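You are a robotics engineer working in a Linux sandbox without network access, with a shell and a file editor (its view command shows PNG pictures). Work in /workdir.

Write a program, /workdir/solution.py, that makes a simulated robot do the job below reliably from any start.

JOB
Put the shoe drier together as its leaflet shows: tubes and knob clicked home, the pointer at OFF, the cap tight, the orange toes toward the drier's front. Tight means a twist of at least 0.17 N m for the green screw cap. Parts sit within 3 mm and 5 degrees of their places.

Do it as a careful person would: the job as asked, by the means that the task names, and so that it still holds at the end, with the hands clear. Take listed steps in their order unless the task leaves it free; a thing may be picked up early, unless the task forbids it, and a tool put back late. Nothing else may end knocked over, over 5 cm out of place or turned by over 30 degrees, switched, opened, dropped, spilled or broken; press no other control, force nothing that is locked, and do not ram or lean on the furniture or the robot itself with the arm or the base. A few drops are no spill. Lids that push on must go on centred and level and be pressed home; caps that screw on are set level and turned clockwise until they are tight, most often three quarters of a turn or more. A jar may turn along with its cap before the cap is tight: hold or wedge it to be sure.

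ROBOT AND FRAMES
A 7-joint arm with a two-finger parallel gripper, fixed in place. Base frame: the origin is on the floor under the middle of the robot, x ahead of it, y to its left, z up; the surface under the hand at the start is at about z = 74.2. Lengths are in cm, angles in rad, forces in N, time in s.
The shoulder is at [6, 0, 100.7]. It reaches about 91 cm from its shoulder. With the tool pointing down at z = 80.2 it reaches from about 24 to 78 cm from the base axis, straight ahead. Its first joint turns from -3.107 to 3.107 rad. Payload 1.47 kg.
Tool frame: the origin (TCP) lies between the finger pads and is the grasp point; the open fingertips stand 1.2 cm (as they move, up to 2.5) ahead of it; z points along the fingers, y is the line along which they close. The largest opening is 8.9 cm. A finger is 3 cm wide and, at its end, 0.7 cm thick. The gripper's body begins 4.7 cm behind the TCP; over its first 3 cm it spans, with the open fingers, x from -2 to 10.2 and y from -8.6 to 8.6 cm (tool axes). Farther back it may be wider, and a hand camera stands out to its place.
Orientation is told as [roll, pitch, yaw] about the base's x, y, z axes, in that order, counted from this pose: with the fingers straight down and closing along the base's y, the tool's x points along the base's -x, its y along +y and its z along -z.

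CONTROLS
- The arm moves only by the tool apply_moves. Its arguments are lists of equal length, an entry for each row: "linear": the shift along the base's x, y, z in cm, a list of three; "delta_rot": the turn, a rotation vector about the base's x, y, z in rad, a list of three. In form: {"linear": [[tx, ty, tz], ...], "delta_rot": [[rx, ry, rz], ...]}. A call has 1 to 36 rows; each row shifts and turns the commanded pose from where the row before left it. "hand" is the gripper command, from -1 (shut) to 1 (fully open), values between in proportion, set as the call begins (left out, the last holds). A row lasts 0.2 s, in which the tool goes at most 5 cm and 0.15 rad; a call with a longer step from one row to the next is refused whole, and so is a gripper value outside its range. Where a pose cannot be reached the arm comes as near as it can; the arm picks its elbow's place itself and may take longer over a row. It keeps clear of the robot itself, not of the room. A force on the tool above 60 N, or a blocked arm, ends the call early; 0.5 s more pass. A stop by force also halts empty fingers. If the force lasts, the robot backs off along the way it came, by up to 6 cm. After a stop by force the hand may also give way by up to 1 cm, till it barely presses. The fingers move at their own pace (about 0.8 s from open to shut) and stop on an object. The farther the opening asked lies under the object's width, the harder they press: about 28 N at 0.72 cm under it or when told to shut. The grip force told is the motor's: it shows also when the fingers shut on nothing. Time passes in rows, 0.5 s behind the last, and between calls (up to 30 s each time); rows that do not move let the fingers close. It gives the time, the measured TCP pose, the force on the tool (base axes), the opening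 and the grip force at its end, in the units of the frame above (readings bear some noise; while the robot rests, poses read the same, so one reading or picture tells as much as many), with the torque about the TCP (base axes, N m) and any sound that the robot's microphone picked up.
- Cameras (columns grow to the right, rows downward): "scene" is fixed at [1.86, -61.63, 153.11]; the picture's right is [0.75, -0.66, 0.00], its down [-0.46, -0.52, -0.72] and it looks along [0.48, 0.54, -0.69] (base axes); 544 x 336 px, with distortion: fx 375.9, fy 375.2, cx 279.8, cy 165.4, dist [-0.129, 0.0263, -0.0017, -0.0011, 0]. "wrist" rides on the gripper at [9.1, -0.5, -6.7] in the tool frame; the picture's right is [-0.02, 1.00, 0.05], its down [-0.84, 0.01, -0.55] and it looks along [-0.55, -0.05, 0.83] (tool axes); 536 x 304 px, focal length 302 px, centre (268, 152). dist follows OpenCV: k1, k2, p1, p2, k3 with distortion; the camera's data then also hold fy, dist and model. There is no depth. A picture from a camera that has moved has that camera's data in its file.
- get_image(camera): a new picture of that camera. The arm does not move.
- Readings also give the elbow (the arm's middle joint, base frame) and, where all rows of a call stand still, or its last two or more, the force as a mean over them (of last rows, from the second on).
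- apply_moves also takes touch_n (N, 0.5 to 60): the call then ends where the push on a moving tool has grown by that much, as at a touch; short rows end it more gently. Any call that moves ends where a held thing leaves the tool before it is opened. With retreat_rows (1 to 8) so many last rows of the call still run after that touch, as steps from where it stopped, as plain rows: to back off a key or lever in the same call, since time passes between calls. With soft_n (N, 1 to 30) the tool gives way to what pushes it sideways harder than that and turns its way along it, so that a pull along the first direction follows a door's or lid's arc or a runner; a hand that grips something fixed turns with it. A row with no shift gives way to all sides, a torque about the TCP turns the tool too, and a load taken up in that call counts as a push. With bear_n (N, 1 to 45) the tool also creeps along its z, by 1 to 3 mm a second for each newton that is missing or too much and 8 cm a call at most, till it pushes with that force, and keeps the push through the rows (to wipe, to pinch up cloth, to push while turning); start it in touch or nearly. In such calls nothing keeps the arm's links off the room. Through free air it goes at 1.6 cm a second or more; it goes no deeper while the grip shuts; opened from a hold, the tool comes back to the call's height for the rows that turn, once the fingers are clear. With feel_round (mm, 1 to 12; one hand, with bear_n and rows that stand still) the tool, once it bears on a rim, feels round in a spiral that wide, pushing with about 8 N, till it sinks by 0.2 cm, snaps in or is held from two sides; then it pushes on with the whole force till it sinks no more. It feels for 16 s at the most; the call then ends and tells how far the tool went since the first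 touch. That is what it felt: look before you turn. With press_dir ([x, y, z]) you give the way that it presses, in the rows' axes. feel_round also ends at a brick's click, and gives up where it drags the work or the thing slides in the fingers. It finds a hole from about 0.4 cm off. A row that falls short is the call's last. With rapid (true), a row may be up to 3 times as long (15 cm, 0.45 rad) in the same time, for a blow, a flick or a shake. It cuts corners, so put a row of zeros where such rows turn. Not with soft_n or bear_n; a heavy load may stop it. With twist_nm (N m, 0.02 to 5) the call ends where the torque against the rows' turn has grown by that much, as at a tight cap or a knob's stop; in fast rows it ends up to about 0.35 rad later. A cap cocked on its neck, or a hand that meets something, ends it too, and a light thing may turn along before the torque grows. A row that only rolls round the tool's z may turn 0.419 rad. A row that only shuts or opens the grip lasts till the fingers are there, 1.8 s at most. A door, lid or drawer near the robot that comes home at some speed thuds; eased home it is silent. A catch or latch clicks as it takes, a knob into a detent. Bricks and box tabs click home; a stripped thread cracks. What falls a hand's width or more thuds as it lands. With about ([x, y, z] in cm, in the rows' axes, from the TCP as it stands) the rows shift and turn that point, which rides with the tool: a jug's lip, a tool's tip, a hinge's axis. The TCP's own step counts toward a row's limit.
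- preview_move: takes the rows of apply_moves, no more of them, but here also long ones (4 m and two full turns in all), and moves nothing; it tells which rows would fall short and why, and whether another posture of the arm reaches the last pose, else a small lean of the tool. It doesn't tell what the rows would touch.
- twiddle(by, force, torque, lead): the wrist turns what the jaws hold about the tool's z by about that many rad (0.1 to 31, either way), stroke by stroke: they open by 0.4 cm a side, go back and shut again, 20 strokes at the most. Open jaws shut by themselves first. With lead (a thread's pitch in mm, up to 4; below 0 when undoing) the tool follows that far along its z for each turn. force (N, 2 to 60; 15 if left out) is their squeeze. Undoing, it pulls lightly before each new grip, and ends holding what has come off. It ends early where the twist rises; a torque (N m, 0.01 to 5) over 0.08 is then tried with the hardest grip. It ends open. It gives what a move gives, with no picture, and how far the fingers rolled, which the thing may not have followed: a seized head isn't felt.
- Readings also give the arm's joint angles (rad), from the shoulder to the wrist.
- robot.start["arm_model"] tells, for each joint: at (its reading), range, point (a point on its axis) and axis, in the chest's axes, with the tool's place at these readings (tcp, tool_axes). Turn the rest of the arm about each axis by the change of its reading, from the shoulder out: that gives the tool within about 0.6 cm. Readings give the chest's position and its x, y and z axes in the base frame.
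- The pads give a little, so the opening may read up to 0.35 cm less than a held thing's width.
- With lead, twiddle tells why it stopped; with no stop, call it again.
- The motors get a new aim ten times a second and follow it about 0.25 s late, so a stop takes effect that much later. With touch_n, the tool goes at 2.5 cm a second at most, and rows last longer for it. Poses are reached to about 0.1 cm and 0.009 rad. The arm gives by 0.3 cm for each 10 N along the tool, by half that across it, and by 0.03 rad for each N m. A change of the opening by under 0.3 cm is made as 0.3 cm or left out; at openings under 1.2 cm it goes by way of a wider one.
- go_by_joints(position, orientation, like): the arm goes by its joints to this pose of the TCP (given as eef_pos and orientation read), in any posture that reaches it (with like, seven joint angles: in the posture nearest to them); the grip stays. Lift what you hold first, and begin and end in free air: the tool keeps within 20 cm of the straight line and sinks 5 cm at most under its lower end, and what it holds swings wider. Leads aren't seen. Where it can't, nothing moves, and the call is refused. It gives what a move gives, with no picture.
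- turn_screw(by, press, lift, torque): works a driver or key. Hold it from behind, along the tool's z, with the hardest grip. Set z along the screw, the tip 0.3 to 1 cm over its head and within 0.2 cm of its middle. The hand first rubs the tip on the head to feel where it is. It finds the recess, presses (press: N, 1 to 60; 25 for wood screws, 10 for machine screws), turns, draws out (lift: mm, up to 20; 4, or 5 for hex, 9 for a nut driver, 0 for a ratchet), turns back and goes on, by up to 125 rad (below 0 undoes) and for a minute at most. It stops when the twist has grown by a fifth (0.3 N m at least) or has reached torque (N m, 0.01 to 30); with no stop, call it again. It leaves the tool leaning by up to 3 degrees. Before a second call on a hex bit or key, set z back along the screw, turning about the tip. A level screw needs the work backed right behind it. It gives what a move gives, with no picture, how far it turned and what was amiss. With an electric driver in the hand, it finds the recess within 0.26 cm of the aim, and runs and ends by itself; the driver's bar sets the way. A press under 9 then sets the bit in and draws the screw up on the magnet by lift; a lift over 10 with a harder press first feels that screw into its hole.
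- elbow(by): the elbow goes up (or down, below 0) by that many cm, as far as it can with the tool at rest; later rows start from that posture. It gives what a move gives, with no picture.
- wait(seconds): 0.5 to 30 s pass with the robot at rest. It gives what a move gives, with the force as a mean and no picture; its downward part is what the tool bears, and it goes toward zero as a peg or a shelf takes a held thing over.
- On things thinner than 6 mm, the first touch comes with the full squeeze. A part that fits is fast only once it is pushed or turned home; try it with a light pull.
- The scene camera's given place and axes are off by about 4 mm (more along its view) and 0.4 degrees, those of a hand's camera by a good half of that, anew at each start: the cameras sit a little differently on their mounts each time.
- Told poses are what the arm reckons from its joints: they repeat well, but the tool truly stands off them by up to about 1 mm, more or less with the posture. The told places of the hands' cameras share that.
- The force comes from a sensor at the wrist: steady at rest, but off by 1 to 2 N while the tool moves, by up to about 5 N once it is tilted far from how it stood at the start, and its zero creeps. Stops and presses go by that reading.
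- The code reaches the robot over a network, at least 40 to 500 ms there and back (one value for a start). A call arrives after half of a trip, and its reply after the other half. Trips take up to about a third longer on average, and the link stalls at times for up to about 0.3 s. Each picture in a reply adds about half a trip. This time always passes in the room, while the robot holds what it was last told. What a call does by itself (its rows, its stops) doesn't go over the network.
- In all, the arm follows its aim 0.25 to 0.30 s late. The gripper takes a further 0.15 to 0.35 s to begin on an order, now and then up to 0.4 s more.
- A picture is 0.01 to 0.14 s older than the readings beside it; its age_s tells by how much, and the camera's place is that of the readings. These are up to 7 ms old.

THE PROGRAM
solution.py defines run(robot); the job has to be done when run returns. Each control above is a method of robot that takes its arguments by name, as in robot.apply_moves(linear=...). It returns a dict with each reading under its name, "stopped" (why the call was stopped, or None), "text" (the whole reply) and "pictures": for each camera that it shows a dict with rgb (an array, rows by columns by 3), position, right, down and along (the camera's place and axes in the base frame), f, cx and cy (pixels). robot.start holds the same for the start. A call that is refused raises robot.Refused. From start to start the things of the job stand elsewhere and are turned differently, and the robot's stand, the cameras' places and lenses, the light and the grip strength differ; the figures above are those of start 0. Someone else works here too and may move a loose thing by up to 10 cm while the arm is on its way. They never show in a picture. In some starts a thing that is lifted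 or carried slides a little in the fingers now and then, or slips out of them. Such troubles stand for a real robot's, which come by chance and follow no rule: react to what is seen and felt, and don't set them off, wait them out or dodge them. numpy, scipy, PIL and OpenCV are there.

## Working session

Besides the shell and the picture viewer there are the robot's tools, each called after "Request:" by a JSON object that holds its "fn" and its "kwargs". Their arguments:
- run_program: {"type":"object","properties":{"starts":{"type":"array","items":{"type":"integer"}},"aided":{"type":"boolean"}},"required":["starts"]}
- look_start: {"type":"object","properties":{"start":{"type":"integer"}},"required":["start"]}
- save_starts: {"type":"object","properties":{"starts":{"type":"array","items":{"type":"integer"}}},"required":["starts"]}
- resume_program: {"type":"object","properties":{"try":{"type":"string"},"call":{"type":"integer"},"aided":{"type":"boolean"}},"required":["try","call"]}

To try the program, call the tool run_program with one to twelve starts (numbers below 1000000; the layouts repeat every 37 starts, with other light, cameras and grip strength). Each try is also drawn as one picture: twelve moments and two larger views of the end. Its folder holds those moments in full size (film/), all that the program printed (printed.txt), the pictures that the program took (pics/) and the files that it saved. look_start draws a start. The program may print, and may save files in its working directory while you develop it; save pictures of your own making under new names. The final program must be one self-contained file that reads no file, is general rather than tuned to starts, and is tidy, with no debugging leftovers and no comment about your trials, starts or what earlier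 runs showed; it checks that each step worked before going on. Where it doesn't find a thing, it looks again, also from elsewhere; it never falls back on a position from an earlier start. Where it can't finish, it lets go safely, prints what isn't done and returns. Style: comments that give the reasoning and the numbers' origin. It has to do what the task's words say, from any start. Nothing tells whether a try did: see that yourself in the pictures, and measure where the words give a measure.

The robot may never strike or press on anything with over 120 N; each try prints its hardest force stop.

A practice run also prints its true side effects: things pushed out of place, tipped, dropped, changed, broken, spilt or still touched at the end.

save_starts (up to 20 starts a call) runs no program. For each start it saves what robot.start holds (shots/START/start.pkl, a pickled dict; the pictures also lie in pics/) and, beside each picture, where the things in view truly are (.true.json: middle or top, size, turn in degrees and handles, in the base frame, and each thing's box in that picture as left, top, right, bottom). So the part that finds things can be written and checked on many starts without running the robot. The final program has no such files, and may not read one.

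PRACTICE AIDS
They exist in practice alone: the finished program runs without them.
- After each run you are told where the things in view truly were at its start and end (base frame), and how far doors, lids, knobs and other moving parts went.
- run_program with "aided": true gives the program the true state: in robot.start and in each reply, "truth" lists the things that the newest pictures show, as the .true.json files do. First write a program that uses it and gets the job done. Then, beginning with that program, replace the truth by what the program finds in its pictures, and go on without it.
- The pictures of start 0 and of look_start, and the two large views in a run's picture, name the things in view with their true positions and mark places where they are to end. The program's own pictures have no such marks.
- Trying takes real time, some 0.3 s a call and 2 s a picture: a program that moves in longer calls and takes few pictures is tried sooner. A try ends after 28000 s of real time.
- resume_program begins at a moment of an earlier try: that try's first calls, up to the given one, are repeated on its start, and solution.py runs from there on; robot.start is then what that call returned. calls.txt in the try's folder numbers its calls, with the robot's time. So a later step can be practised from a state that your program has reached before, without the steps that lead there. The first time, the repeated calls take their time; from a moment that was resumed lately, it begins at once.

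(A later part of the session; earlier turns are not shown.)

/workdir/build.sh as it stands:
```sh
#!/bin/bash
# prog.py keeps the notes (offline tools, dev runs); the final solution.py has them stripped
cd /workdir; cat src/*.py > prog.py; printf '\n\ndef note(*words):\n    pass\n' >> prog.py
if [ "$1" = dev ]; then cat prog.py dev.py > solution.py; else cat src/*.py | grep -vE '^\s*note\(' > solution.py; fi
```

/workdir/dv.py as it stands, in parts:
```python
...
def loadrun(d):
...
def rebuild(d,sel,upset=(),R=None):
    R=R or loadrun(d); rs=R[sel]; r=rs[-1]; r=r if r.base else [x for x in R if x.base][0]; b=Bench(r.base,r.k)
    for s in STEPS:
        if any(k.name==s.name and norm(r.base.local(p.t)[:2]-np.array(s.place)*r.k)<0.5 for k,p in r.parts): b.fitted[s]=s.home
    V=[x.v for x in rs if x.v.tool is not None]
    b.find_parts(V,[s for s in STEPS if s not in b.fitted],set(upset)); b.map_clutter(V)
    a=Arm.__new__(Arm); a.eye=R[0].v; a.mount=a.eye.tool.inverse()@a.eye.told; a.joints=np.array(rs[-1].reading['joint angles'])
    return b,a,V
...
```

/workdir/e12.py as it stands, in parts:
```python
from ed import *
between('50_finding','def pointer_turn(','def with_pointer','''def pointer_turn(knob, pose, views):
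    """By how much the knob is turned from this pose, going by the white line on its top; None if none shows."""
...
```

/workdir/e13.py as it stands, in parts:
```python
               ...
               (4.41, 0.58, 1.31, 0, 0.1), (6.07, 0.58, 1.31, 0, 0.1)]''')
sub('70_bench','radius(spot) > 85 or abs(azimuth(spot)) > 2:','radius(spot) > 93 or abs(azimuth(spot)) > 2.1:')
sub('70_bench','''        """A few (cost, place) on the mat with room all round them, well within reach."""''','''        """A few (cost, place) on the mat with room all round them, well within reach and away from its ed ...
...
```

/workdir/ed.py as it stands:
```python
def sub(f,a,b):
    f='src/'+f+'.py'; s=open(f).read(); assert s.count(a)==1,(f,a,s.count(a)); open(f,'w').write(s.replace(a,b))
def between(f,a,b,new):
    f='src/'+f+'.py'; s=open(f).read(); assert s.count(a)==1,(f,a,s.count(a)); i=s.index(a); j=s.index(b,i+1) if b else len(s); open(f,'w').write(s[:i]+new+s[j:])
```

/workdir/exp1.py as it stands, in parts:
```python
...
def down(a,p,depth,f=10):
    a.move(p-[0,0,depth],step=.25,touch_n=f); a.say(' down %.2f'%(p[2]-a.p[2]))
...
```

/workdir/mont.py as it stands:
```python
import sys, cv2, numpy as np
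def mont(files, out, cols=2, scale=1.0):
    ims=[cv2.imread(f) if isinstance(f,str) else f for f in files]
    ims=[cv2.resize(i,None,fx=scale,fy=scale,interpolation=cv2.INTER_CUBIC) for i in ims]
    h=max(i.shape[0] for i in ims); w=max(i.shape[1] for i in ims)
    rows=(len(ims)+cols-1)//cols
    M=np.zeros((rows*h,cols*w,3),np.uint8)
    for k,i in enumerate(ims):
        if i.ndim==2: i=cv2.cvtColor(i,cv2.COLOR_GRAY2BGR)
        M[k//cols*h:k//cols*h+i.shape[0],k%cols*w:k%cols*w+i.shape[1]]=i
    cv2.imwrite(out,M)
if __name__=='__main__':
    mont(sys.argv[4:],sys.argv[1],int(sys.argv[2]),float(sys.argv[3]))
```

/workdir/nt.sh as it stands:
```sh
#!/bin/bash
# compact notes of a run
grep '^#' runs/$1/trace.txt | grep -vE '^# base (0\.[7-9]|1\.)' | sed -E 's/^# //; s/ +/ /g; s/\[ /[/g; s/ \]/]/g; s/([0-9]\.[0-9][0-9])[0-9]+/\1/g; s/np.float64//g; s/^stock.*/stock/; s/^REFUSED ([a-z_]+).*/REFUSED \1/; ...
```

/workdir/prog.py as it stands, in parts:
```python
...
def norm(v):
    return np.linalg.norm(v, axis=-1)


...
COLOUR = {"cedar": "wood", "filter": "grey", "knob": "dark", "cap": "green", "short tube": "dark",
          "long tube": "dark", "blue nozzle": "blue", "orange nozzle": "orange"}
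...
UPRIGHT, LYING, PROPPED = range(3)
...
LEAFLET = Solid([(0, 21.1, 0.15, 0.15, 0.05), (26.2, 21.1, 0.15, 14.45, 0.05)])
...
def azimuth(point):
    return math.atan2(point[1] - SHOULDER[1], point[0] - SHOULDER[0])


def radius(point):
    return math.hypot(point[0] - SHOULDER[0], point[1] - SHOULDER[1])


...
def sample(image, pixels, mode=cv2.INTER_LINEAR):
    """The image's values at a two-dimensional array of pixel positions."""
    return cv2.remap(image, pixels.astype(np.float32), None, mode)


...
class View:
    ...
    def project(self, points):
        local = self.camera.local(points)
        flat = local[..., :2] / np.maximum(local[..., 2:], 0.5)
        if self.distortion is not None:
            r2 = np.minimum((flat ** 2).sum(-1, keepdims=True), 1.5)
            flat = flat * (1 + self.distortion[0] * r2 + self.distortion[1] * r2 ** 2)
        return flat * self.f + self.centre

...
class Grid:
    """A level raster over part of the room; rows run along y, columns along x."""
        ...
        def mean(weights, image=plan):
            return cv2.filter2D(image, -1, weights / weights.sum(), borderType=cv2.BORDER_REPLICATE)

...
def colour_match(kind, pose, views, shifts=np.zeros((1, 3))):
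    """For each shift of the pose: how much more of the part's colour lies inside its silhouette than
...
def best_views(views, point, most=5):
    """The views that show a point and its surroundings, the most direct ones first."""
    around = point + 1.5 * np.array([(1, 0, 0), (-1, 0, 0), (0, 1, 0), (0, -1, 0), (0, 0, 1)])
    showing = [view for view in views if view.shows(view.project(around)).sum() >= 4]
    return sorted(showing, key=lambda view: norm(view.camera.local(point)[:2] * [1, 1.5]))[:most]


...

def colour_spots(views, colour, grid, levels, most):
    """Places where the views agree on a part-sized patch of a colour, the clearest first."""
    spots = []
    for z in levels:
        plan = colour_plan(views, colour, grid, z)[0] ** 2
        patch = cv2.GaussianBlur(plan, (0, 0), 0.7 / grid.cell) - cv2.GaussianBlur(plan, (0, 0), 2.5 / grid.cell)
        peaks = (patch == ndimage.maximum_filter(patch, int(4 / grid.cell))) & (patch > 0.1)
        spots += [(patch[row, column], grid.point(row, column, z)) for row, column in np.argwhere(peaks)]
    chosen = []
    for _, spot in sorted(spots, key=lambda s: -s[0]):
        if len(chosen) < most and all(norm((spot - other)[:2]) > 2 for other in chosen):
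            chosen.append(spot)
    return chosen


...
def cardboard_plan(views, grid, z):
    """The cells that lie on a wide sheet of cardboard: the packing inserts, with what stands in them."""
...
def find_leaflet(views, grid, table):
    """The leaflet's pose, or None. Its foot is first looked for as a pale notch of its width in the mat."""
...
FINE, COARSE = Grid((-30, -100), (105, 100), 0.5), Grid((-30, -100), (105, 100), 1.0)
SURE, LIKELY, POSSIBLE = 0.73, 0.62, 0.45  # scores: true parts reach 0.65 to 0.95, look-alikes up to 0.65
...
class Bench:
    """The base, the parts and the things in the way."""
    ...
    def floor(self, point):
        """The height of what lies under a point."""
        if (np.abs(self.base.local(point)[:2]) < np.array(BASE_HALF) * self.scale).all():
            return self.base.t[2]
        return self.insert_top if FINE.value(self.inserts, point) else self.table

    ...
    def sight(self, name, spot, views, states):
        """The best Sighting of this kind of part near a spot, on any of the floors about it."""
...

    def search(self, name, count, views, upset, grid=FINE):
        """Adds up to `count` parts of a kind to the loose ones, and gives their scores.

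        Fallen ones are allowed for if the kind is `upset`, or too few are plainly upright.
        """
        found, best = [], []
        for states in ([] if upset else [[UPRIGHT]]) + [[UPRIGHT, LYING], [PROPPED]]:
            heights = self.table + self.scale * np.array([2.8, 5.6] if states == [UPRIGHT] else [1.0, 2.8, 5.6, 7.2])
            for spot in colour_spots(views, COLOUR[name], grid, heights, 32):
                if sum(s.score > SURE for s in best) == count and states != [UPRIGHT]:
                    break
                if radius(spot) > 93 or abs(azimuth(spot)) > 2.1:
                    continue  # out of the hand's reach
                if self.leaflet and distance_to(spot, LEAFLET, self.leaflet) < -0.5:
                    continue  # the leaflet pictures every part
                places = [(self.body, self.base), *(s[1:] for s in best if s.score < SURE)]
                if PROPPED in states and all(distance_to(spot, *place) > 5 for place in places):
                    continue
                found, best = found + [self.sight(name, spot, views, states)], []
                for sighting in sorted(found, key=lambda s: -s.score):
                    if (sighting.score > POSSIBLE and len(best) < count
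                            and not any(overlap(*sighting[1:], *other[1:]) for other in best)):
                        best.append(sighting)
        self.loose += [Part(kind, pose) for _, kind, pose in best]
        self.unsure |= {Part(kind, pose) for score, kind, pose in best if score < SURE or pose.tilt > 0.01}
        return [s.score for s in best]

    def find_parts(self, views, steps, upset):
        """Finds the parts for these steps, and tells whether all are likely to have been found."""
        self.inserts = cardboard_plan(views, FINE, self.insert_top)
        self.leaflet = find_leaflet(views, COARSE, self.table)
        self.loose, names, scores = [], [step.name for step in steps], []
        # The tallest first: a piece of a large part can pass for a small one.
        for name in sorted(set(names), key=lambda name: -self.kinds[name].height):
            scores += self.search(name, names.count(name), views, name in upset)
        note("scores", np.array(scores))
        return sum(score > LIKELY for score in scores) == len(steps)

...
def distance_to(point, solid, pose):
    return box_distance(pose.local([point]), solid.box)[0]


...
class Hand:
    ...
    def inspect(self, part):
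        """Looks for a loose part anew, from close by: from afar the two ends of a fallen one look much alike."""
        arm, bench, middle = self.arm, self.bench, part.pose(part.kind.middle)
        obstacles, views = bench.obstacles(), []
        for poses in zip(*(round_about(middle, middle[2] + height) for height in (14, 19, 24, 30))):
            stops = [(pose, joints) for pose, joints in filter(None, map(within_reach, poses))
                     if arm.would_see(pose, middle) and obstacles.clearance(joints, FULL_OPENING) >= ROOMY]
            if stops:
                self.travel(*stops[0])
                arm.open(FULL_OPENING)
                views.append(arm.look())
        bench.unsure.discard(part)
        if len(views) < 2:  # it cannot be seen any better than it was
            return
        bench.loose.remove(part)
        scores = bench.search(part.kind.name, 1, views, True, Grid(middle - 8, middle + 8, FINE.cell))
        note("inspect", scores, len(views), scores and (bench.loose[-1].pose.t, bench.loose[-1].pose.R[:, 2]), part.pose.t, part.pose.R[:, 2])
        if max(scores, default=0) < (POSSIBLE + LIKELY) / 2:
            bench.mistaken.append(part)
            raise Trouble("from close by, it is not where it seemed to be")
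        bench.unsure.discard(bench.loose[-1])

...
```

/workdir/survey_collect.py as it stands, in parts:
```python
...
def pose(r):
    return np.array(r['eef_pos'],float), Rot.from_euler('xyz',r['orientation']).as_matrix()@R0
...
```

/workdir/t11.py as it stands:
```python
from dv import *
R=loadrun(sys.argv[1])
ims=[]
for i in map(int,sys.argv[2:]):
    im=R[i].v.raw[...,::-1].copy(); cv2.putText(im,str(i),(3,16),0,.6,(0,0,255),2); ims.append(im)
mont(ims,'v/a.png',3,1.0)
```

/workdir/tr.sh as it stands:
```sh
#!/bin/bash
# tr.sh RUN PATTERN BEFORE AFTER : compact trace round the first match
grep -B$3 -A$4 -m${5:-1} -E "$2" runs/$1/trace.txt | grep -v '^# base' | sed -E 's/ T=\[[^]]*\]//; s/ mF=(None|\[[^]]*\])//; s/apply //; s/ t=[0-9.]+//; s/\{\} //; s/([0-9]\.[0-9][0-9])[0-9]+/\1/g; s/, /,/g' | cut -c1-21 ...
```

View /workdir/v/a.png

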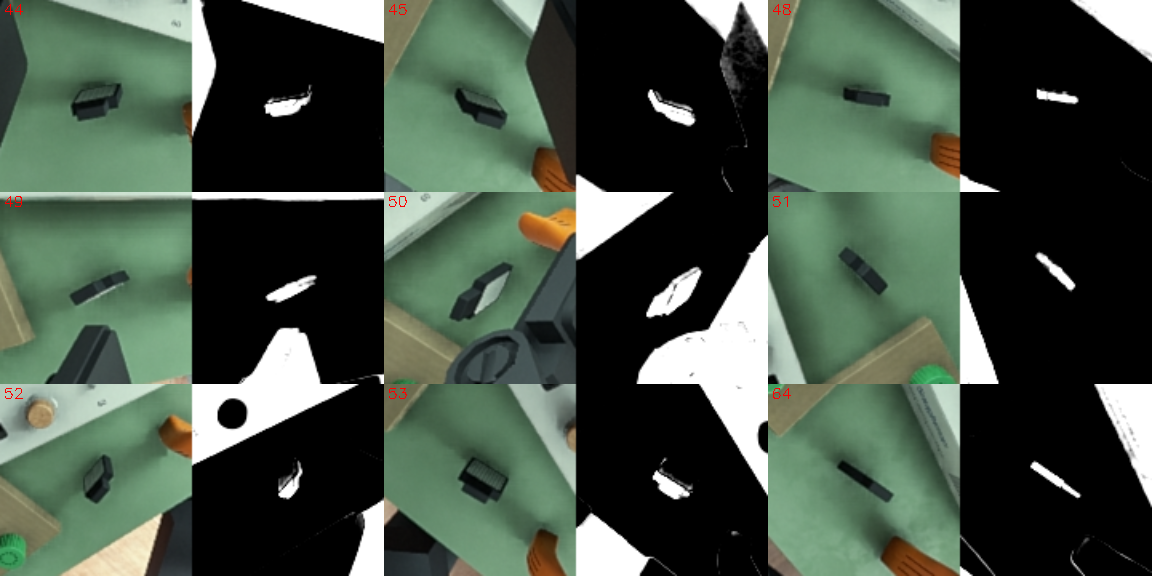

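```bash
cd /workdir && cat > t51.py <<'E'
from dv import *
R=loadrun('019_start128'); P=np.array([25.4,35.0,77.6])
print([(r.i,r.n) for r in R[34:60]])
rs=R[36:54]; r=rs[-1]; b=Bench(r.base,r.k); V=[x.v for x in rs if x.v.tool is not None]
b.inserts = cardboard_plan(V, FINE, b.insert_top); b.leaflet=find_leaflet(V,COARSE,b.table)
for col in ('grey','dark'):
    sp=colour_spots(V,col,FINE,b.table+b.scale*np.array([1,2.8,5.6,7.2]),400)
    print(col,len(sp),[(i,s) for i,s in enumerate(sp) if norm((s-P)[:2])<3])
s=b.sight('filter',P,V,[UPRIGHT,LYING]); print(s.score,s.pose and s.pose.t, b.floor(P),b.table)
k=b.kinds['filter']; bv=best_views(V,P); print(colour_match(k,s.pose,bv))
for i in (44,45,52,53,50):
    v=R[i].v
    for x in (-.6,.6):
      for z in (1,2.2,3.4,5.2):
        n=s.pose.R[:,0]*np.sign(x); p=s.pose([x,0,z])
        if n@(v.camera.t-p)>3:
            soft=cv2.GaussianBlur(v.rgb*v.lens.gain,(0,0),1.5)+8; c=sample(soft,v.project(p)[None,None])[0,0]
            print(i,z,np.log(c[[0,2]]/c[1]),c.mean()/soft.mean())
E
python3 t51.py
```

```text
[(34, 186), (35, 191), (36, 251), (37, 253), (38, 255), (39, 257), (40, 259), (41, 261), (42, 263), (43, 265), (44, 267), (45, 269), (46, 271), (47, 273), (48, 275), (49, 277), (50, 279), (51, 281), (52, 283), (53, 285), (54, 287), (55, 295), (56, 297), (57, 299), (58, 301), (59, 303)]
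grey 233 [(38, array([25.5  , 35.   , 80.236]))]
dark 144 [(20, array([25.5  , 35.   , 80.236]))]
0.6544269028512566 [25.398 35.065 74.284] 74.3122388777202 74.3122388777202
[0.389]
44 1 [-0.19  -0.111] 0.53058
44 2.2 [-0.163 -0.085] 0.6090011
44 3.4 [-0.149 -0.068] 0.5857922
44 5.2 [-0.19  -0.056] 0.22369093
45 1 [-0.178 -0.107] 0.6055405
45 2.2 [-0.141 -0.082] 0.6625658
45 3.4 [-0.121 -0.065] 0.6233905
45 5.2 [-0.16  -0.047] 0.26503977
52 1 [-0.176 -0.116] 0.52961725
52 2.2 [-0.131 -0.083] 0.59154487
52 3.4 [-0.112 -0.065] 0.58328825
52 5.2 [-0.171 -0.063] 0.19320002
53 1 [-0.193 -0.106] 0.4728519
53 2.2 [-0.16  -0.084] 0.58939546
53 3.4 [-0.136 -0.066] 0.62137246
53 5.2 [-0.187 -0.05 ] 0.1528303
50 1 [-0.056 -0.02 ] 1.2269908
50 2.2 [-0.037 -0.01 ] 1.4048469
50 3.4 [-0.022 -0.006] 1.3944231
50 5.2 [-0.073  0.045] 0.4027645
```

```bash
cd /workdir && cat > e_.py <<'E'
from ed import *
sub('50_finding','def colour_spots(views, colour, grid, levels, most):','def colour_spots(views, colour, grid, levels):')
sub('50_finding','if len(chosen) < most and all(','if all(')
between('70_bench','    def search(self','                places = [(self.body','''    def spots(self, name, views, grid, heights):
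        """The 32 likeliest places for this kind of part. The leaflet is left out, as it pictures every part."""
        spots = colour_spots(views, COLOUR[name], grid, self.table + self.scale * np.array(heights))
        if name == "filter":  # in shade its white pleats take on the mat's colour, and only its black frame shows
            frames = colour_spots(views, "dark", grid, self.table + self.scale * np.array(heights))
            spots = [spot for pair in itertools.zip_longest(spots, frames) for spot in pair if spot is not None]
        chosen = []
        for spot in spots:
            if (radius(spot) < 93 and abs(azimuth(spot)) < 2.1  # the hand's reach
                    and not (self.leaflet and distance_to(spot, LEAFLET, self.leaflet) < -0.5)
                    and all(norm((spot - other)[:2]) > 1 for other in chosen)):
                chosen.append(spot)
        return chosen[:32]

    def search(self, name, count, views, upset, former, grid=FINE):
        """Adds up to `count` parts of a kind to the loose ones, and gives their scores.

        Fallen ones are allowed for if the kind is `upset`, or too few are plainly upright.
        The search begins at the `former` Parts, as they were last seen or put down.
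        """
        found, best, last = [], [], [pose(kind.middle) for kind, pose in former if kind.name == name]
        for states in ([] if upset else [[UPRIGHT]]) + [[UPRIGHT, LYING], [PROPPED]]:
            for spot in last + self.spots(name, views, grid, [2.8, 5.6] if states == [UPRIGHT] else [1, 2.8, 5.6, 7.2]):
                if sum(s.score > SURE for s in best) == count and states != [UPRIGHT]:
                    break
''')
sub('70_bench','self.loose, names, scores = [], [step.name for step in steps], []','former, self.loose, names, scores = self.loose, [], [step.name for step in steps], []')
sub('70_bench','views, name in upset)','views, name in upset, former)')
sub('88_hand','views, True, Grid(','views, True, [part], Grid(')
E
python3 e_.py; ./build.sh dev; cat > t52.py <<'E'
from dv import *
# rank of the true parts among the spots, at the first survey of finished runs
for d in sorted(sum((glob.glob(f'runs/{p}_start*') for p in sys.argv[1:]),[])):
    R=loadrun(d[5:]); i=next(r.i for r in R if r.parts); r=R[i]; b=Bench(r.base,r.k); V=[x.v for x in R[:i] if x.v.tool is not None]
    b.leaflet=find_leaflet(V,COARSE,b.table); out=[]
    for n in ('filter','knob','short tube','cedar','cap'):
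        sp=b.spots(n,V,FINE,[2.8,5.6])
        for k,p in r.parts:
            if k.name==n: out.append((n[:3],round(float(p.t[2]-b.table),1),next((j for j,s in enumerate(sp) if norm((s-p.t)[:2])<2.2),None),len(sp)))
    print(d[5:],*['%s h%s %s/%s'%o for o in out],sep=' | ',flush=True)
E
(python3 t52.py 018 > /tmp/a.txt &  python3 t52.py 019 > /tmp/b.txt; wait); cat /tmp/a.txt /tmp/b.txt
```

```text
018_start111 | fil h0.7 6/32 | kno h1.9 9/32 | sho h0.8 2/32 | sho h0.7 1/32 | ced h0.0 0/32 | cap h1.9 0/1
018_start112 | fil h0.8 4/32 | kno h2.1 4/32 | sho h0.8 7/32 | sho h0.8 2/32 | ced h0.0 0/32 | cap h2.2 0/2
018_start113 | fil h0.7 5/32 | kno h1.9 8/32 | sho h0.7 1/32 | sho h0.7 7/32 | ced h0.0 0/32 | cap h1.9 0/2
018_start114 | fil h0.8 7/32 | kno h2.1 1/32 | sho h0.8 2/32 | sho h0.8 0/32 | ced h0.0 0/32 | cap h2.2 0/1
018_start115 | fil h0.8 4/32 | kno h2.1 0/32 | sho h0.8 1/32 | sho h0.8 2/32 | ced h-0.0 0/32 | cap h2.2 0/1
018_start116 | fil h0.7 9/32 | kno h1.9 6/32 | sho h0.8 1/32 | sho h0.8 0/32 | ced h-0.0 0/32 | cap h1.9 0/1
018_start117 | fil h0.7 7/32 | kno h1.9 7/32 | sho h0.7 1/32 | sho h0.7 0/32 | ced h0.0 0/32 | cap h1.9 0/1
018_start118 | fil h0.7 6/32 | kno h1.9 8/32 | sho h0.8 1/32 | sho h0.7 3/32 | ced h0.0 0/32 | cap h2.0 0/1
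018_start119 | fil h0.8 4/32 | kno h2.1 3/32 | sho h0.8 0/32 | sho h0.8 2/32 | ced h-0.0 1/32 | cap h2.1 0/1
018_start120 | fil h0.8 8/32 | kno h2.1 9/32 | sho h0.8 3/32 | sho h0.8 5/32 | ced h0.0 0/32 | cap h2.1 0/1
018_start121 | fil h0.8 6/32 | kno h2.1 7/32 | sho h0.8 1/32 | sho h0.8 2/32 | ced h-0.0 0/32 | cap h2.1 0/1
018_start122 | fil h0.8 8/32 | kno h2.1 9/32 | sho h0.8 0/32 | sho h0.8 6/32 | ced h0.0 0/32 | cap h2.2 0/1
019_start123 | fil h0.8 6/32 | kno h2.0 8/32 | sho h0.8 0/32 | sho h0.8 7/32 | ced h0.0 0/32 | cap h2.1 0/2
019_start124 | fil h0.8 6/32 | kno h2.1 7/32 | sho h0.8 1/32 | sho h0.8 0/32 | ced h-0.0 0/32 | cap h2.1 0/1
019_start125 | fil h0.8 6/32 | kno h2.1 3/32 | sho h0.9 5/32 | sho h0.9 4/32 | ced h0.0 0/32 | cap h2.2 0/1
019_start126 | fil h0.7 8/32 | kno h1.9 8/32 | sho h0.7 2/32 | sho h0.7 3/32 | ced h-0.0 0/32 | cap h1.9 0/1
019_start127 | fil h0.8 6/32 | kno h2.1 3/32 | sho h0.8 2/32 | sho h0.8 5/32 | ced h0.0 0/32 | cap h2.2 0/2
019_start128 | fil h0.8 7/32 | kno h2.1 8/32 | sho h0.8 3/32 | sho h0.8 2/32 | ced h0.0 1/32 | cap h2.2 0/1
019_start129 | fil h0.7 7/32 | kno h1.9 7/32 | sho h0.8 0/32 | sho h0.8 4/32 | ced h0.0 0/32 | cap h2.0 0/1
019_start130 | fil h0.7 6/32 | kno h1.8 8/32 | sho h0.7 2/32 | sho h0.7 0/32 | ced h0.0 0/32 | cap h1.9 0/2
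019_start131 | fil h0.7 7/32 | kno h1.9 7/32 | sho h0.7 0/32 | sho h0.7 2/32 | ced h-0.0 0/32 | cap h1.9 0/2
019_start132 | fil h0.7 3/32 | kno h2.0 2/32 | sho h0.8 0/32 | sho h0.8 1/32 | ced h0.0 0/32 | cap h2.0 0/1
019_start133 | fil h0.8 7/32 | kno h2.1 3/32 | sho h0.8 5/32 | sho h0.8 9/32 | ced h-0.0 0/32 | cap h2.1 0/6
019_start134 | fil h0.7 8/32 | kno h2.0 8/32 | sho h0.8 0/32 | sho h0.8 2/32 | ced h0.0 0/32 | cap h2.0 0/2
```

```bash
cd /workdir && sed -i 's/The 32 likeliest places/The two dozen likeliest places/; s/return chosen\[:32\]/return chosen[:24]/' src/70_bench.py && ./build.sh dev && python3 - <<'E'
from dv import *
R=loadrun('019_start128')
for sel in (slice(36,54),):
    t=time.time(); b,a,V=rebuild('x',sel,['filter'],R); print([(k.name,p.t) for k,p in b.loose if k.name=='filter'],len(b.loose),time.time()-t)
E
./nt.sh 019_start131 | grep -A40 -m1 'PLAN orange' | cut -c1-2500
```

```text
[('filter', array([25.485, 35.033, 74.287]))] 11 91.2265567779541
PLAN orange nozzle True 2.58 .52 -7.50|refit orange nozzle .83 [.04 -.11 -.]|grip -.01|touch .06|held [.98 .98] [-.02 -.01] -.00|sink .00 [.08 .03]|in seat .72
PLAN orange nozzle False 8.91 6.11 37.50|refit orange nozzle .95 [-.01 -.04 .]|refit orange nozzle .95 [-.01 -.01 -.]|grip -1.11|TROUBLE the fingers did not close on it as planned|in seat .78|in seat .85|in seat .89|in seat .00|scores [.93]|stock|inspect [(.87)] 4 (array([18.37, 73.46, 74.62]), array([-.95, .00, .29])) [18.37 73.49 74.62] [-.95 .00 .29]|DRAG [-2.29 -1.92 .] [.19 .15 -.96]|inspect [(.91)] 4 (array([17.12, 73.17, 74.62]), array([-.95, .00, .29])) [16.07 71.54 74.62] [-.95 .00 .29]|DRAG [-2.29 -1.92 .] [.19 .15 -.96]|inspect [(.92)] 4 (array([15.45, 72.59, 74.62]), array([-.95, -. , .29])) [14.82 71.24 74.62] [-.95 .00 .29]|DRAG [-2.29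 -1.92 .] [.19 .15 -.96]|inspect [(.91)] 4 (array([14.29, 72.32, 74.62]), array([-.95, -.01, .29])) [13.15 70.66 74.62] [-.95 -. .29]|DRAG [-1.5 -2.59 .] [.12 .21 -.96]|inspect [(.90)] 4 (array([13.8 , 72.52, 74.62]), array([-.95, -.04, .29])) [12.79 69.72 74.62] [-.95 -.01 .29]|DRAG [-3. -5.19 .] [.12 .21 -.96]|TROUBLE there is no grasp that reaches its seat|in seat .78|in seat .85|in seat .89|in seat .00|scores [.92]|stock|inspect [(.89)] 3 (array([13.27, 72.67, 74.62]), array([-.95, -.04, .29])) [13.27 72.69 74.62] [-.95 -.04 .29]|DRAG [-.52 -2.95 .] [.04 .24 -.96]|inspect [(.91)] 4 (array([13.08, 73.11, 74.62]), array([-.95, -.07, .29])) [12.75 69.72 74.62] [-.95 -.04 .29]|DRAG [-.52 -2.95 .] [.04 .24 -.96]|inspect [(.91)] 4 (array([13.03, 73.23, 74.62]), array([-.95, -.08, .29])) [12.56 70.15 74.62] [-.95 -.07 .29]|DRAG [-.52 -2.95 .] [.04 .24 -.96]|inspect [(.90)] 4 (array([12.81, 73.45, 74.62]), array([-.95, -.08, .29])) [12.51 70.27 74.62] [-.95 -.08 .29]|DRAG [-1.04 -5.90 .] [.04 .24 -.96]|inspect [(.90)] 4 (array([12.84, 73.61, 74.62]), array([-.95, -.08, .29])) [11.77 67.54 74.62] [-.95 -.08 .29]|DRAG [-1.04 -5.90 .] [.04 .24 -.96]|TROUBLE there is no grasp that reaches its seat|in seat .78|in seat .85|in seat .89|in seat .00|scores [.91]|stock|inspect [(.91)] 3 (array([12.77, 73.85, 74.62]), array([-.95, -.08, .29])) [12.75 73.89 74.62] [-.95 -.08 .29]|DRAG [1.04 -5.90 .] [-.04 .24 -.96]|inspect [(.91)] 4 (array([13.1 , 72.49, 74.62]), array([-.95, -.09, .29])) [13.81 67.94 74.62] [-.95 -.08 .29]|DRAG [-1.04 -5.90 .] [.04 .24 -.96]|inspect [(.90)] 4 (array([12.92, 72.72, 74.62]), array([-.95, -.1 , .29])) [12.05 66.58 74.62] [-.95 -.09 .29]|DRAG [-1.04 -5.90 .] [.04 .24 -.96]|inspect [(.90)] 4 (array([12.72, 72.83, 74.62]), array([-.95, -.10, .29])) [11.88 66.81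 74.62] [-.95 -.1 .29]|DRAG [-1.04 -5.9
PLAN orange nozzle False 3.29 .03 75.00|refit orange nozzle .86 [-.06 -.06 .]|grip .06
PLAN orange nozzle True 2.19 1.04 -15.00|refit orange nozzle .81 [.08 -.08 -.]|grip -.01|touch .04|held [.95 .95] [.07 -.01] .00|sink -.00 [.02 .03]|in seat .76|in seat .78|in seat .73|in seat .89|in seat .89|cpu 378.77|
```

```bash
cd /workdir && grep -n -iE "60 N|exceed|above" runs/019_start131/trace.txt | cut -c1-260; cat runs/019_start131/printed.txt
```

```text
910:  715 apply {'touch_n': 15} t=1154.0 p=[9.25, 72.42, 79.32] o=[0.002, 0.246, -1.746] F=[0.5, 0.1, 0.0] mF=None T=[-0.01, 0.07, 0.01] w=0.0 j7=0.169 ez=114.3 stopped in row 5: the force on the tool passed its limit at 60 N (the readings are from after the s
956:  757 apply {'touch_n': 15} t=1237.1 p=[9.0, 72.78, 79.31] o=[-0.005, 0.248, -1.747] F=[0.1, -0.7, 1.5] mF=None T=[-0.04, 0.13, 0.01] w=0.0 j7=0.171 ez=113.91 stopped in row 5: the force on the tool passed its limit at 60 N (the readings are from after the
1120:  902 apply {'touch_n': 15} t=1506.1 p=[8.61, 70.45, 78.93] o=[-0.249, -0.005, 2.967] F=[0.6, 0.2, 0.6] mF=None T=[-0.05, 0.06, 0.02] w=0.0 j7=1.772 ez=116.1 stopped in row 7: the force on the tool passed its limit at 60 N (the readings are from after the
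1308:  1069 apply {'touch_n': 15} t=1810.2 p=[8.4, 73.16, 79.17] o=[-0.251, -0.002, 2.967] F=[0.5, 0.7, 1.1] mF=None T=[0.02, 0.15, 0.04] w=0.0 j7=1.751 ez=113.51 stopped in row 3: the force on the tool passed its limit at 60 N (the readings are from after the
1448:  1192 apply {'touch_n': 15} t=2032.9 p=[8.61, 73.53, 79.33] o=[-0.002, 0.255, -1.743] F=[0.9, -0.5, 0.6] mF=None T=[0.06, 0.08, 0.01] w=0.13 j7=0.182 ez=113.2 stopped in row 5: the force on the tool passed its limit at 60 N (the readings are from after t
knob: it is no longer where it was seen
orange nozzle: the fingers did not close on it as planned
orange nozzle: there is no grasp that reaches its seat
orange nozzle: there is no grasp that reaches its seat
orange nozzle: there is no grasp that reaches its seat
orange nozzle: there is no grasp that reaches its seat
orange nozzle: there is no grasp that reaches its seat
orange nozzle: there is no grasp that reaches its seat
The shoe drier is put together.
```

```bash
cd /workdir && ./tr.sh 019_start131 "grip -1.1" 12 8; ./tr.sh 019_start131 "^# DRAG" 0 9; sed -n 903,911p runs/019_start131/trace.txt | cut -c1-200; grep -n "look" runs/019_start131/trace.txt | awk -F: '$1>880 && $1<925'; ./nt.sh 019_start131 | grep -E 'PLAN orange nozzle False 8' | tail -c 700
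```

```text
  477 go_by p=[17.65,68.19,103.21] o=[-0.00,0.65,-1.85] F=[-0.3,0.4,0.6] w=5.15 j7=0.23 ez=126.93  
  478 go_by p=[17.56,68.22,84.38] o=[0.00,0.65,-1.84] F=[-0.6,0.4,0.6] w=5.15 j7=1.14 ez=117.78  
  479 {'hand': 0.77} p=[17.57,68.22,84.38] o=[0.00,0.65,-1.84] F=[-0.6,0.5,0.7] w=7.88 j7=1.14 ez=117.78  
  480 look[98]
# refit orange nozzle 0.95 [-0.01 -0.04  0.   ]
  481 go_by p=[17.52,68.27,82.96] o=[0.00,0.65,-1.84] F=[-0.5,0.4,0.7] w=7.88 j7=1.18 ez=117.1  
  482 {'hand': 0.77} p=[17.54,68.25,82.97] o=[0.00,0.65,-1.84] F=[-0.4,0.3,0.6] w=7.88 j7=1.18 ez=117.1  
  483 look[99]
# refit orange nozzle 0.95 [-0.01 -0.01 -0.   ]
  484 p=[17.67,68.8,82.07] o=[-0.00,0.65,-1.86] F=[-0.9,0.4,0.3] w=7.88 j7=1.19 ez=116.29  
  485 {'touch_n': 6} p=[19.07,73.04,76.37] o=[-0.00,0.65,-1.86] F=[-0.5,0.5,0.5] w=7.88 j7=1.12 ez=110.2  
  486 {'hand': -1.0} p=[19.01,72.95,76.36] o=[-0.00,0.65,-1.86] F=[-0.5,0.5,0.6] w=2.99 j7=1.13 ez=110.3  
# grip -1.11
# TROUBLE the fingers did not close on it as planned
  487 {'hand': 0.14} p=[19.01,72.95,76.36] o=[-0.00,0.65,-1.86] F=[-0.5,0.4,0.6] w=5.07 j7=1.13 ez=110.3  
  488 p=[17.73,68.68,82.08] o=[-0.00,0.65,-1.86] F=[-0.4,0.9,0.4] w=5.07 j7=1.19 ez=116.59  
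  489 go_by p=[17.76,68.72,94.08] o=[0.0,0.65,-1.85] F=[-0.4,0.5,0.2] w=5.07 j7=0.75 ez=123.81  
  490 go_by p=[17.7,68.8,106.12] o=[-0.00,0.65,-1.86] F=[-0.5,0.5,0.4] w=5.07 j7=0.22 ez=126.91  
  491 go_by p=[17.66,68.81,109.02] o=[-0.00,0.65,-1.86] F=[-0.6,0.3,0.7] w=5.07 j7=0.22 ez=127.11  
  492 {'hand': 1.0} p=[17.66,68.81,109.02] o=[-0.00,0.65,-1.86] F=[-0.5,0.4,0.5] w=8.89 j7=0.22 ez=127.11  
  493 go_by p=[0.91,67.29,111.79] o=[0.0,0.55,-1.49] F=[0.0,0.9,0.4] w=8.89 j7=-0.00 ez=127.49  
# DRAG [-2.29 -1.92  0.   ] [ 0.19   0.15 -0.96]
  544 {'hand': -1.0} p=[12.19,69.87,88.98] o=[0.00,0.00,0.61] F=[-0.2,0.5,0.1] w=0.0 j7=-2.25 ez=112.09  
  545 go_by p=[11.7,65.99,100.79] o=[0.0,0.00,0.61] F=[0.5,0.6,0.3] w=0.0 j7=-2.24 ez=117.7  
  546 go_by p=[14.74,70.06,100.96] o=[0.00,0.25,-2.44] F=[0.1,0.3,0.3] w=0.0 j7=0.82 ez=118.19  
  547 go_by p=[15.19,74.14,80.86] o=[0.00,0.25,-2.44] F=[0.1,0.2,0.4] w=0.0 j7=0.88 ez=109.81  
  548 p=[15.25,73.91,80.51] o=[-0.00,0.24,-2.44] F=[0.3,0.1,0.4] w=0.0 j7=0.89 ez=110.01  
  549 {'touch_n': 3} p=[15.28,74.01,79.4] o=[-0.00,0.24,-2.44] F=[0.5,0.7,1.2] w=0.0 j7=0.89 ez=109.41 stopped in row 10: the force on the tool changed by as much as was asked; the commanded pose now lies on th
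  550 p=[15.28,74.0,79.4] o=[-0.00,0.24,-2.45] F=[0.6,1.2,2.9] w=0.0 j7=0.89 ez=109.49  
  551 {'touch_n': 15} p=[12.97,72.01,79.24] o=[-0.00,0.24,-2.44] F=[0.2,0.1,0.0] w=0.0 j7=0.94 ez=112.7  
  552 p=[12.47,71.58,82.2] o=[-0.00,0.24,-2.44] F=[0.5,0.3,-0.1] w=0.0 j7=0.94 ez=114.4  
# DRAG [-0.521 -2.954  0.   ] [ 0.043  0.244 -0.969]
  709 apply {'hand': -1.0} t=1142.2 p=[4.41, 63.72, 104.99] o=[0.0, 0.002, 0.684] F=[0.4, 0.5, 0.1] mF=[0.33, 0.46, 0.1] T=[-0.07, 0.06, 0.0] w=0.0 j7=-2.206 ez=120.39  
  710 go_by {} t=1145.7 p=[9.42, 71.55, 105.03] o=[-0.002, 0.253, -1.745] F=[0.7, 0.4, 0.1] mF=None T=[-0.06, 0.11, 0.02] w=0.0 j7=0.134 ez=118.01  
  711 go_by {} t=1147.3 p=[9.5, 73.64, 80.71] o=[-0.002, 0.253, -1.744] F=[0.2, 0.4, -0.2] mF=None T=[-0.04, 0.04, 0.0] w=0.0 j7=0.161 ez=113.61  
  712 apply {} t=1148.5 p=[9.42, 73.61, 80.67] o=[-0.002, 0.252, -1.744] F=[0.5, 0.2, 0.2] mF=[0.39, 0.2, 0.15] T=[-0.03, 0.07, 0.02] w=0.0 j7=0.162 ez=113.6  
  713 apply {'touch_n': 3} t=1151.4 p=[9.41, 73.65, 79.4] o=[0.0, 0.244, -1.744] F=[0.5, -0.1, 0.7] mF=None T=[-0.04, 0.07, 0.02] w=0.0 j7=0.162 ez=112.81 stopped in row 12: the force on the tool chan
  714 apply {} t=1152.6 p=[9.41, 73.62, 79.39] o=[0.0, 0.246, -1.744] F=[0.5, 1.3, 2.7] mF=[0.47, 1.03, 2.66] T=[-0.04, 0.04, 0.01] w=0.0 j7=0.164 ez=112.9  
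  715 apply {'touch_n': 15} t=1154.0 p=[9.25, 72.42, 79.32] o=[0.002, 0.246, -1.746] F=[0.5, 0.1, 0.0] mF=None T=[-0.01, 0.07, 0.01] w=0.0 j7=0.169 ez=114.3 stopped in row 5: the force on the tool pas
  716 apply {} t=1155.4 p=[9.11, 71.74, 82.32] o=[0.002, 0.248, -1.745] F=[0.6, 0.4, 0.0] mF=None T=[-0.05, 0.08, 0.01] w=0.0 j7=0.171 ez=116.2  
891:  698 look[161]
894:  701 look[162]
898:  705 look[163]
901:  708 look[164]
914:  719 look[165]
917:  722 look[166]
921:  726 look[167]
924:  729 look[168]
 [-1.04 -5.90 .] [.04 .24 -.96]|inspect [(.90)] 4 (array([13.34, 72.98, 74.62]), array([-.95, -.08, .29])) [12.53 67.04 74.62] [-.95 -.07 .29]|DRAG [-1.04 -5.90 .] [.04 .24 -.96]|inspect [(.91)] 4 (array([13.16, 73.09, 74.62]), array([-.95, -.09, .29])) [12.30 67.07 74.62] [-.95 -.08 .29]|DRAG [-1.04 -5.90 .] [.04 .24 -.96]|inspect [(.91)] 4 (array([12.96, 73.28, 74.62]), array([-.95 , -.10, .29])) [12.12 67.18 74.62] [-.95 -.09 .29]|DRAG [4.59 -3.85 .] [-.19 .15 -.96]|TROUBLE there is no grasp that reaches its seat|in seat .78|in seat .85|in seat .89|in seat .00|scores [.93]|stock|inspect [(.89)] 4 (array([16.97, 69.96, 74.62]), array([-.95, -.10, .29])) [16.98 69.99 74.62] [-.95 -.09 .29]
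```

```bash
cd /workdir && python3 t11.py 019_start131 98 99 161 162 163 164; cat src/30_armmodel.py
```

```text
# ---------------------------------------------------------------------------------------------
# The arm and the hand, for planning. Link lengths are those of robot.start["arm_model"] with
# all joints turned back to zero.
# ---------------------------------------------------------------------------------------------

SHOULDER = np.array([6.0, 0.0, 100.7])
UPPER_ARM, FOREARM = np.array([5.25, 0.0, 29.3]), np.array([-7.75, 0.0, 34.25])
WRIST_TO_TCP = np.array([-7.6, 0.0, 24.68])
FLANGE = np.diag([-1.0, -1.0, 1.0])
LONGEST_REACH = 64.2  # shoulder to wrist; fully stretched it is 64.9
# 0.1 rad inside the joints' ranges. The wrist is kept from flipping over (joint 5) and from straightening out
# (joint 6): it is singular there, and small moves would spin it.
JOINT_LOW = np.array([-2.95, -1.9, -2.95, 0.1, -2.1, 0.3, -2.95])
JOINT_HIGH = np.array([2.95, 1.9, 2.95, 2.95, 2.1, 2.6, 2.95])
POLE = np.array([-10.0, 19.0])  # it stands on the robot's own stand
POLE_BERTH, COLUMN_BERTH = 15.5, 19.0  # between axes; nearer to the pole or its own column, the robot will not go
SWINGS = (0.0, 0.3, -0.3, 0.6, -0.6)  # swinging the elbow aside closes the gap in the last joint's range
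FULL_OPENING = 8.9


def azimuth(point):
    return math.atan2(point[1] - SHOULDER[1], point[0] - SHOULDER[0])


def radius(point):
    return math.hypot(point[0] - SHOULDER[0], point[1] - SHOULDER[1])


def hand_yaw(tool):
    return math.atan2(-tool.R[0, 1], tool.R[1, 1])


def polar(distance, angle, z):
    return np.array([SHOULDER[0] + distance * math.cos(angle), distance * math.sin(angle), z])


def forward(joints):
    """The tool's pose, and the places of the elbow and the wrist."""
    upper = rot_z(joints[0]) @ rot_y(joints[1]) @ rot_z(joints[2])
    fore = upper @ rot_y(joints[3])
    hand = fore @ rot_z(joints[4]) @ rot_y(joints[5])
    elbow = SHOULDER + upper @ UPPER_ARM
    wrist = elbow + fore @ FOREARM
    return Pose(hand @ rot_z(joints[6]) @ FLANGE, wrist + hand @ WRIST_TO_TCP), elbow, wrist


def body_gap(tool, elbow, wrist):
    """How far the elbow, the wrist and the hand stay outside the berths round the robot's own body."""
    heel = tool.t - WRIST_TO_TCP[2] * tool.R[:, 2]
    to_pole = min(math.hypot(*(point[:2] - POLE)) for point in (elbow, wrist, heel, tool.t))
    return min(to_pole - POLE_BERTH, radius(heel) - COLUMN_BERTH, radius(tool.t) - COLUMN_BERTH)


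def posture(tool, swing=0.0):
    """Joint angles for a tool pose with the elbow `swing` rad off its highest place, or None."""
    l1, l2 = math.hypot(*UPPER_ARM), math.hypot(*FOREARM)
    straight = math.atan2(UPPER_ARM[0], UPPER_ARM[2]) - math.atan2(FOREARM[0], FOREARM[2])
    z = tool.R[:, 2]
    on_axis = tool.t - WRIST_TO_TCP[2] * z - SHOULDER
    fore_axis = np.array([on_axis[0], on_axis[1], 0.0])
    # The wrist lies beside the tool's axis, on the side that the forearm comes from: iterate.
    for _ in range(6):
        side = fore_axis - (fore_axis @ z) * z
        wrist = on_axis + WRIST_TO_TCP[0] * side / max(math.hypot(*side), 1e-9)
        reach = math.hypot(*wrist)
        j4 = straight + math.acos(min(1.0, max(-1.0, (reach ** 2 - l1 ** 2 - l2 ** 2) / (2 * l1 * l2))))
        folded = UPPER_ARM + rot_y(j4) @ FOREARM
        j1 = math.atan2(wrist[1], wrist[0])
        j2, j3 = math.acos(wrist[2] / reach) - math.atan2(folded[0], folded[2]), 0.0
        upper = rot_z(j1) @ rot_y(j2)
        if swing:
            upper = rot(wrist / reach * swing) @ upper
        fore = upper @ rot_y(j4)
        fore_axis = fore[:, 2]
    if reach > LONGEST_REACH or body_gap(tool, SHOULDER + upper @ UPPER_ARM, SHOULDER + wrist) < 0:
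        return None
    if swing:
        s = -1.0 if upper[2, 0] > 0 else 1.0
        j1, j2 = math.atan2(s * upper[1, 2], s * upper[0, 2]), s * math.acos(upper[2, 2])
        j3 = math.atan2(s * upper[2, 1], -s * upper[2, 0])
    rest = fore.T @ tool.R @ FLANGE
    joints = np.array([j1, j2, j3, j4, math.atan2(rest[1, 2], rest[0, 2]), math.acos(min(1.0, rest[2, 2])),
                       math.atan2(rest[2, 1], -rest[2, 0])])
    return joints if (joints >= JOINT_LOW).all() and (joints <= JOINT_HIGH).all() else None


def any_posture(tool):
    return next((joints for joints in (posture(tool, swing) for swing in SWINGS) if joints is not None), None)


def within_reach(tool):
    """The pose, moved toward the middle of the arm's range as far as needed, and its joints; or None."""
    inward = rot_z(azimuth(tool.t))[:, 0] * (-1 if radius(tool.t) > 42 else 1)
    for shift in range(0, 32, 2):
        joints = any_posture(tool.shifted(shift * inward))
        if joints is not None:
            return tool.shifted(shift * inward), joints
    return None


def tip_ahead(opening):
    """The fingertips swing on 5.5 cm links: 1.2 cm ahead of the TCP when open, up to 2.5 cm."""
    return math.sqrt(5.5 ** 2 - (3.55 - (FULL_OPENING - opening) / 2) ** 2) - 3.0


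def finger_boxes(opening):
    """Low and high corners (tool frame) of boxes round each finger, which thickens toward its links."""
    tip, y = tip_ahead(opening), opening / 2
    one = np.array([[(-1.5, y, tip - 1.5), (1.5, y + 0.85, tip)],
                    [(-1.6, y, tip - 3.8), (1.6, y + 1.4, tip - 1.5)],
                    [(-1.6, y + 0.2, tip - 5.0), (1.6, y + 2.6, tip - 3.8)],
                    [(-1.6, y + 0.3, -7.7), (1.6, y + 4.15, tip - 5.0)]])
    return np.r_[one, np.sort(one * [1, -1, 1], axis=1)]


# Palm, gripper housing with its plug, wrist, the hand camera's front and back, and the camera's rod (tool frame).
BODY_BOXES = np.array([[(-2.1, -5.0, -7.7), (2.1, 5.0, -4.7)], [(-4.0, -6.5, -15.0), (4.0, 6.5, -7.7)],
                       [(-6.0, -2.0, -15.0), (-4.0, 2.0, -10.0)], [(-5.0, -5.0, -29.0), (5.0, 5.0, -15.0)],
                       [(7.5, -2.0, -7.7), (10.3, 2.0, -5.6)], [(7.5, -2.0, -10.0), (12.0, 2.0, -7.7)],
                       [(4.0, -1.0, -15.0), (9.0, 1.0, -9.0)]])


CORNER_PICKS = np.array(list(itertools.product((0, 1), repeat=3)))


def box_corners(boxes):
    return boxes[:, CORNER_PICKS, np.arange(3)].reshape(-1, 3)


def lowest(tool, *openings):
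    """The height of the hand's lowest point, less a margin that is small for the fingers."""
    fingers = np.concatenate([finger_boxes(opening) for opening in openings])
    return min(tool(box_corners(fingers))[:, 2].min() - 0.12, tool(box_corners(BODY_BOXES))[:, 2].min() - 0.4)


def segment_distance(points, a, b):
    part = np.clip((points - a) @ (b - a) / ((b - a) @ (b - a)), 0, 1)
    return norm(points - a - part[:, None] * (b - a))


def box_distance(points, boxes):
    """Distance from each point to the nearest box, negative inside."""
    beyond = np.abs(points[:, None] - boxes.mean(1)) - (boxes[:, 1] - boxes[:, 0]) / 2
    return (norm(np.maximum(beyond, 0)) + np.minimum(beyond.max(2), 0)).min(1)


def tool_pose(reading):
    return Pose(Rotation.from_euler("xyz", reading["orientation"]).as_matrix() @ TOOL_DOWN, reading["eef_pos"])
```

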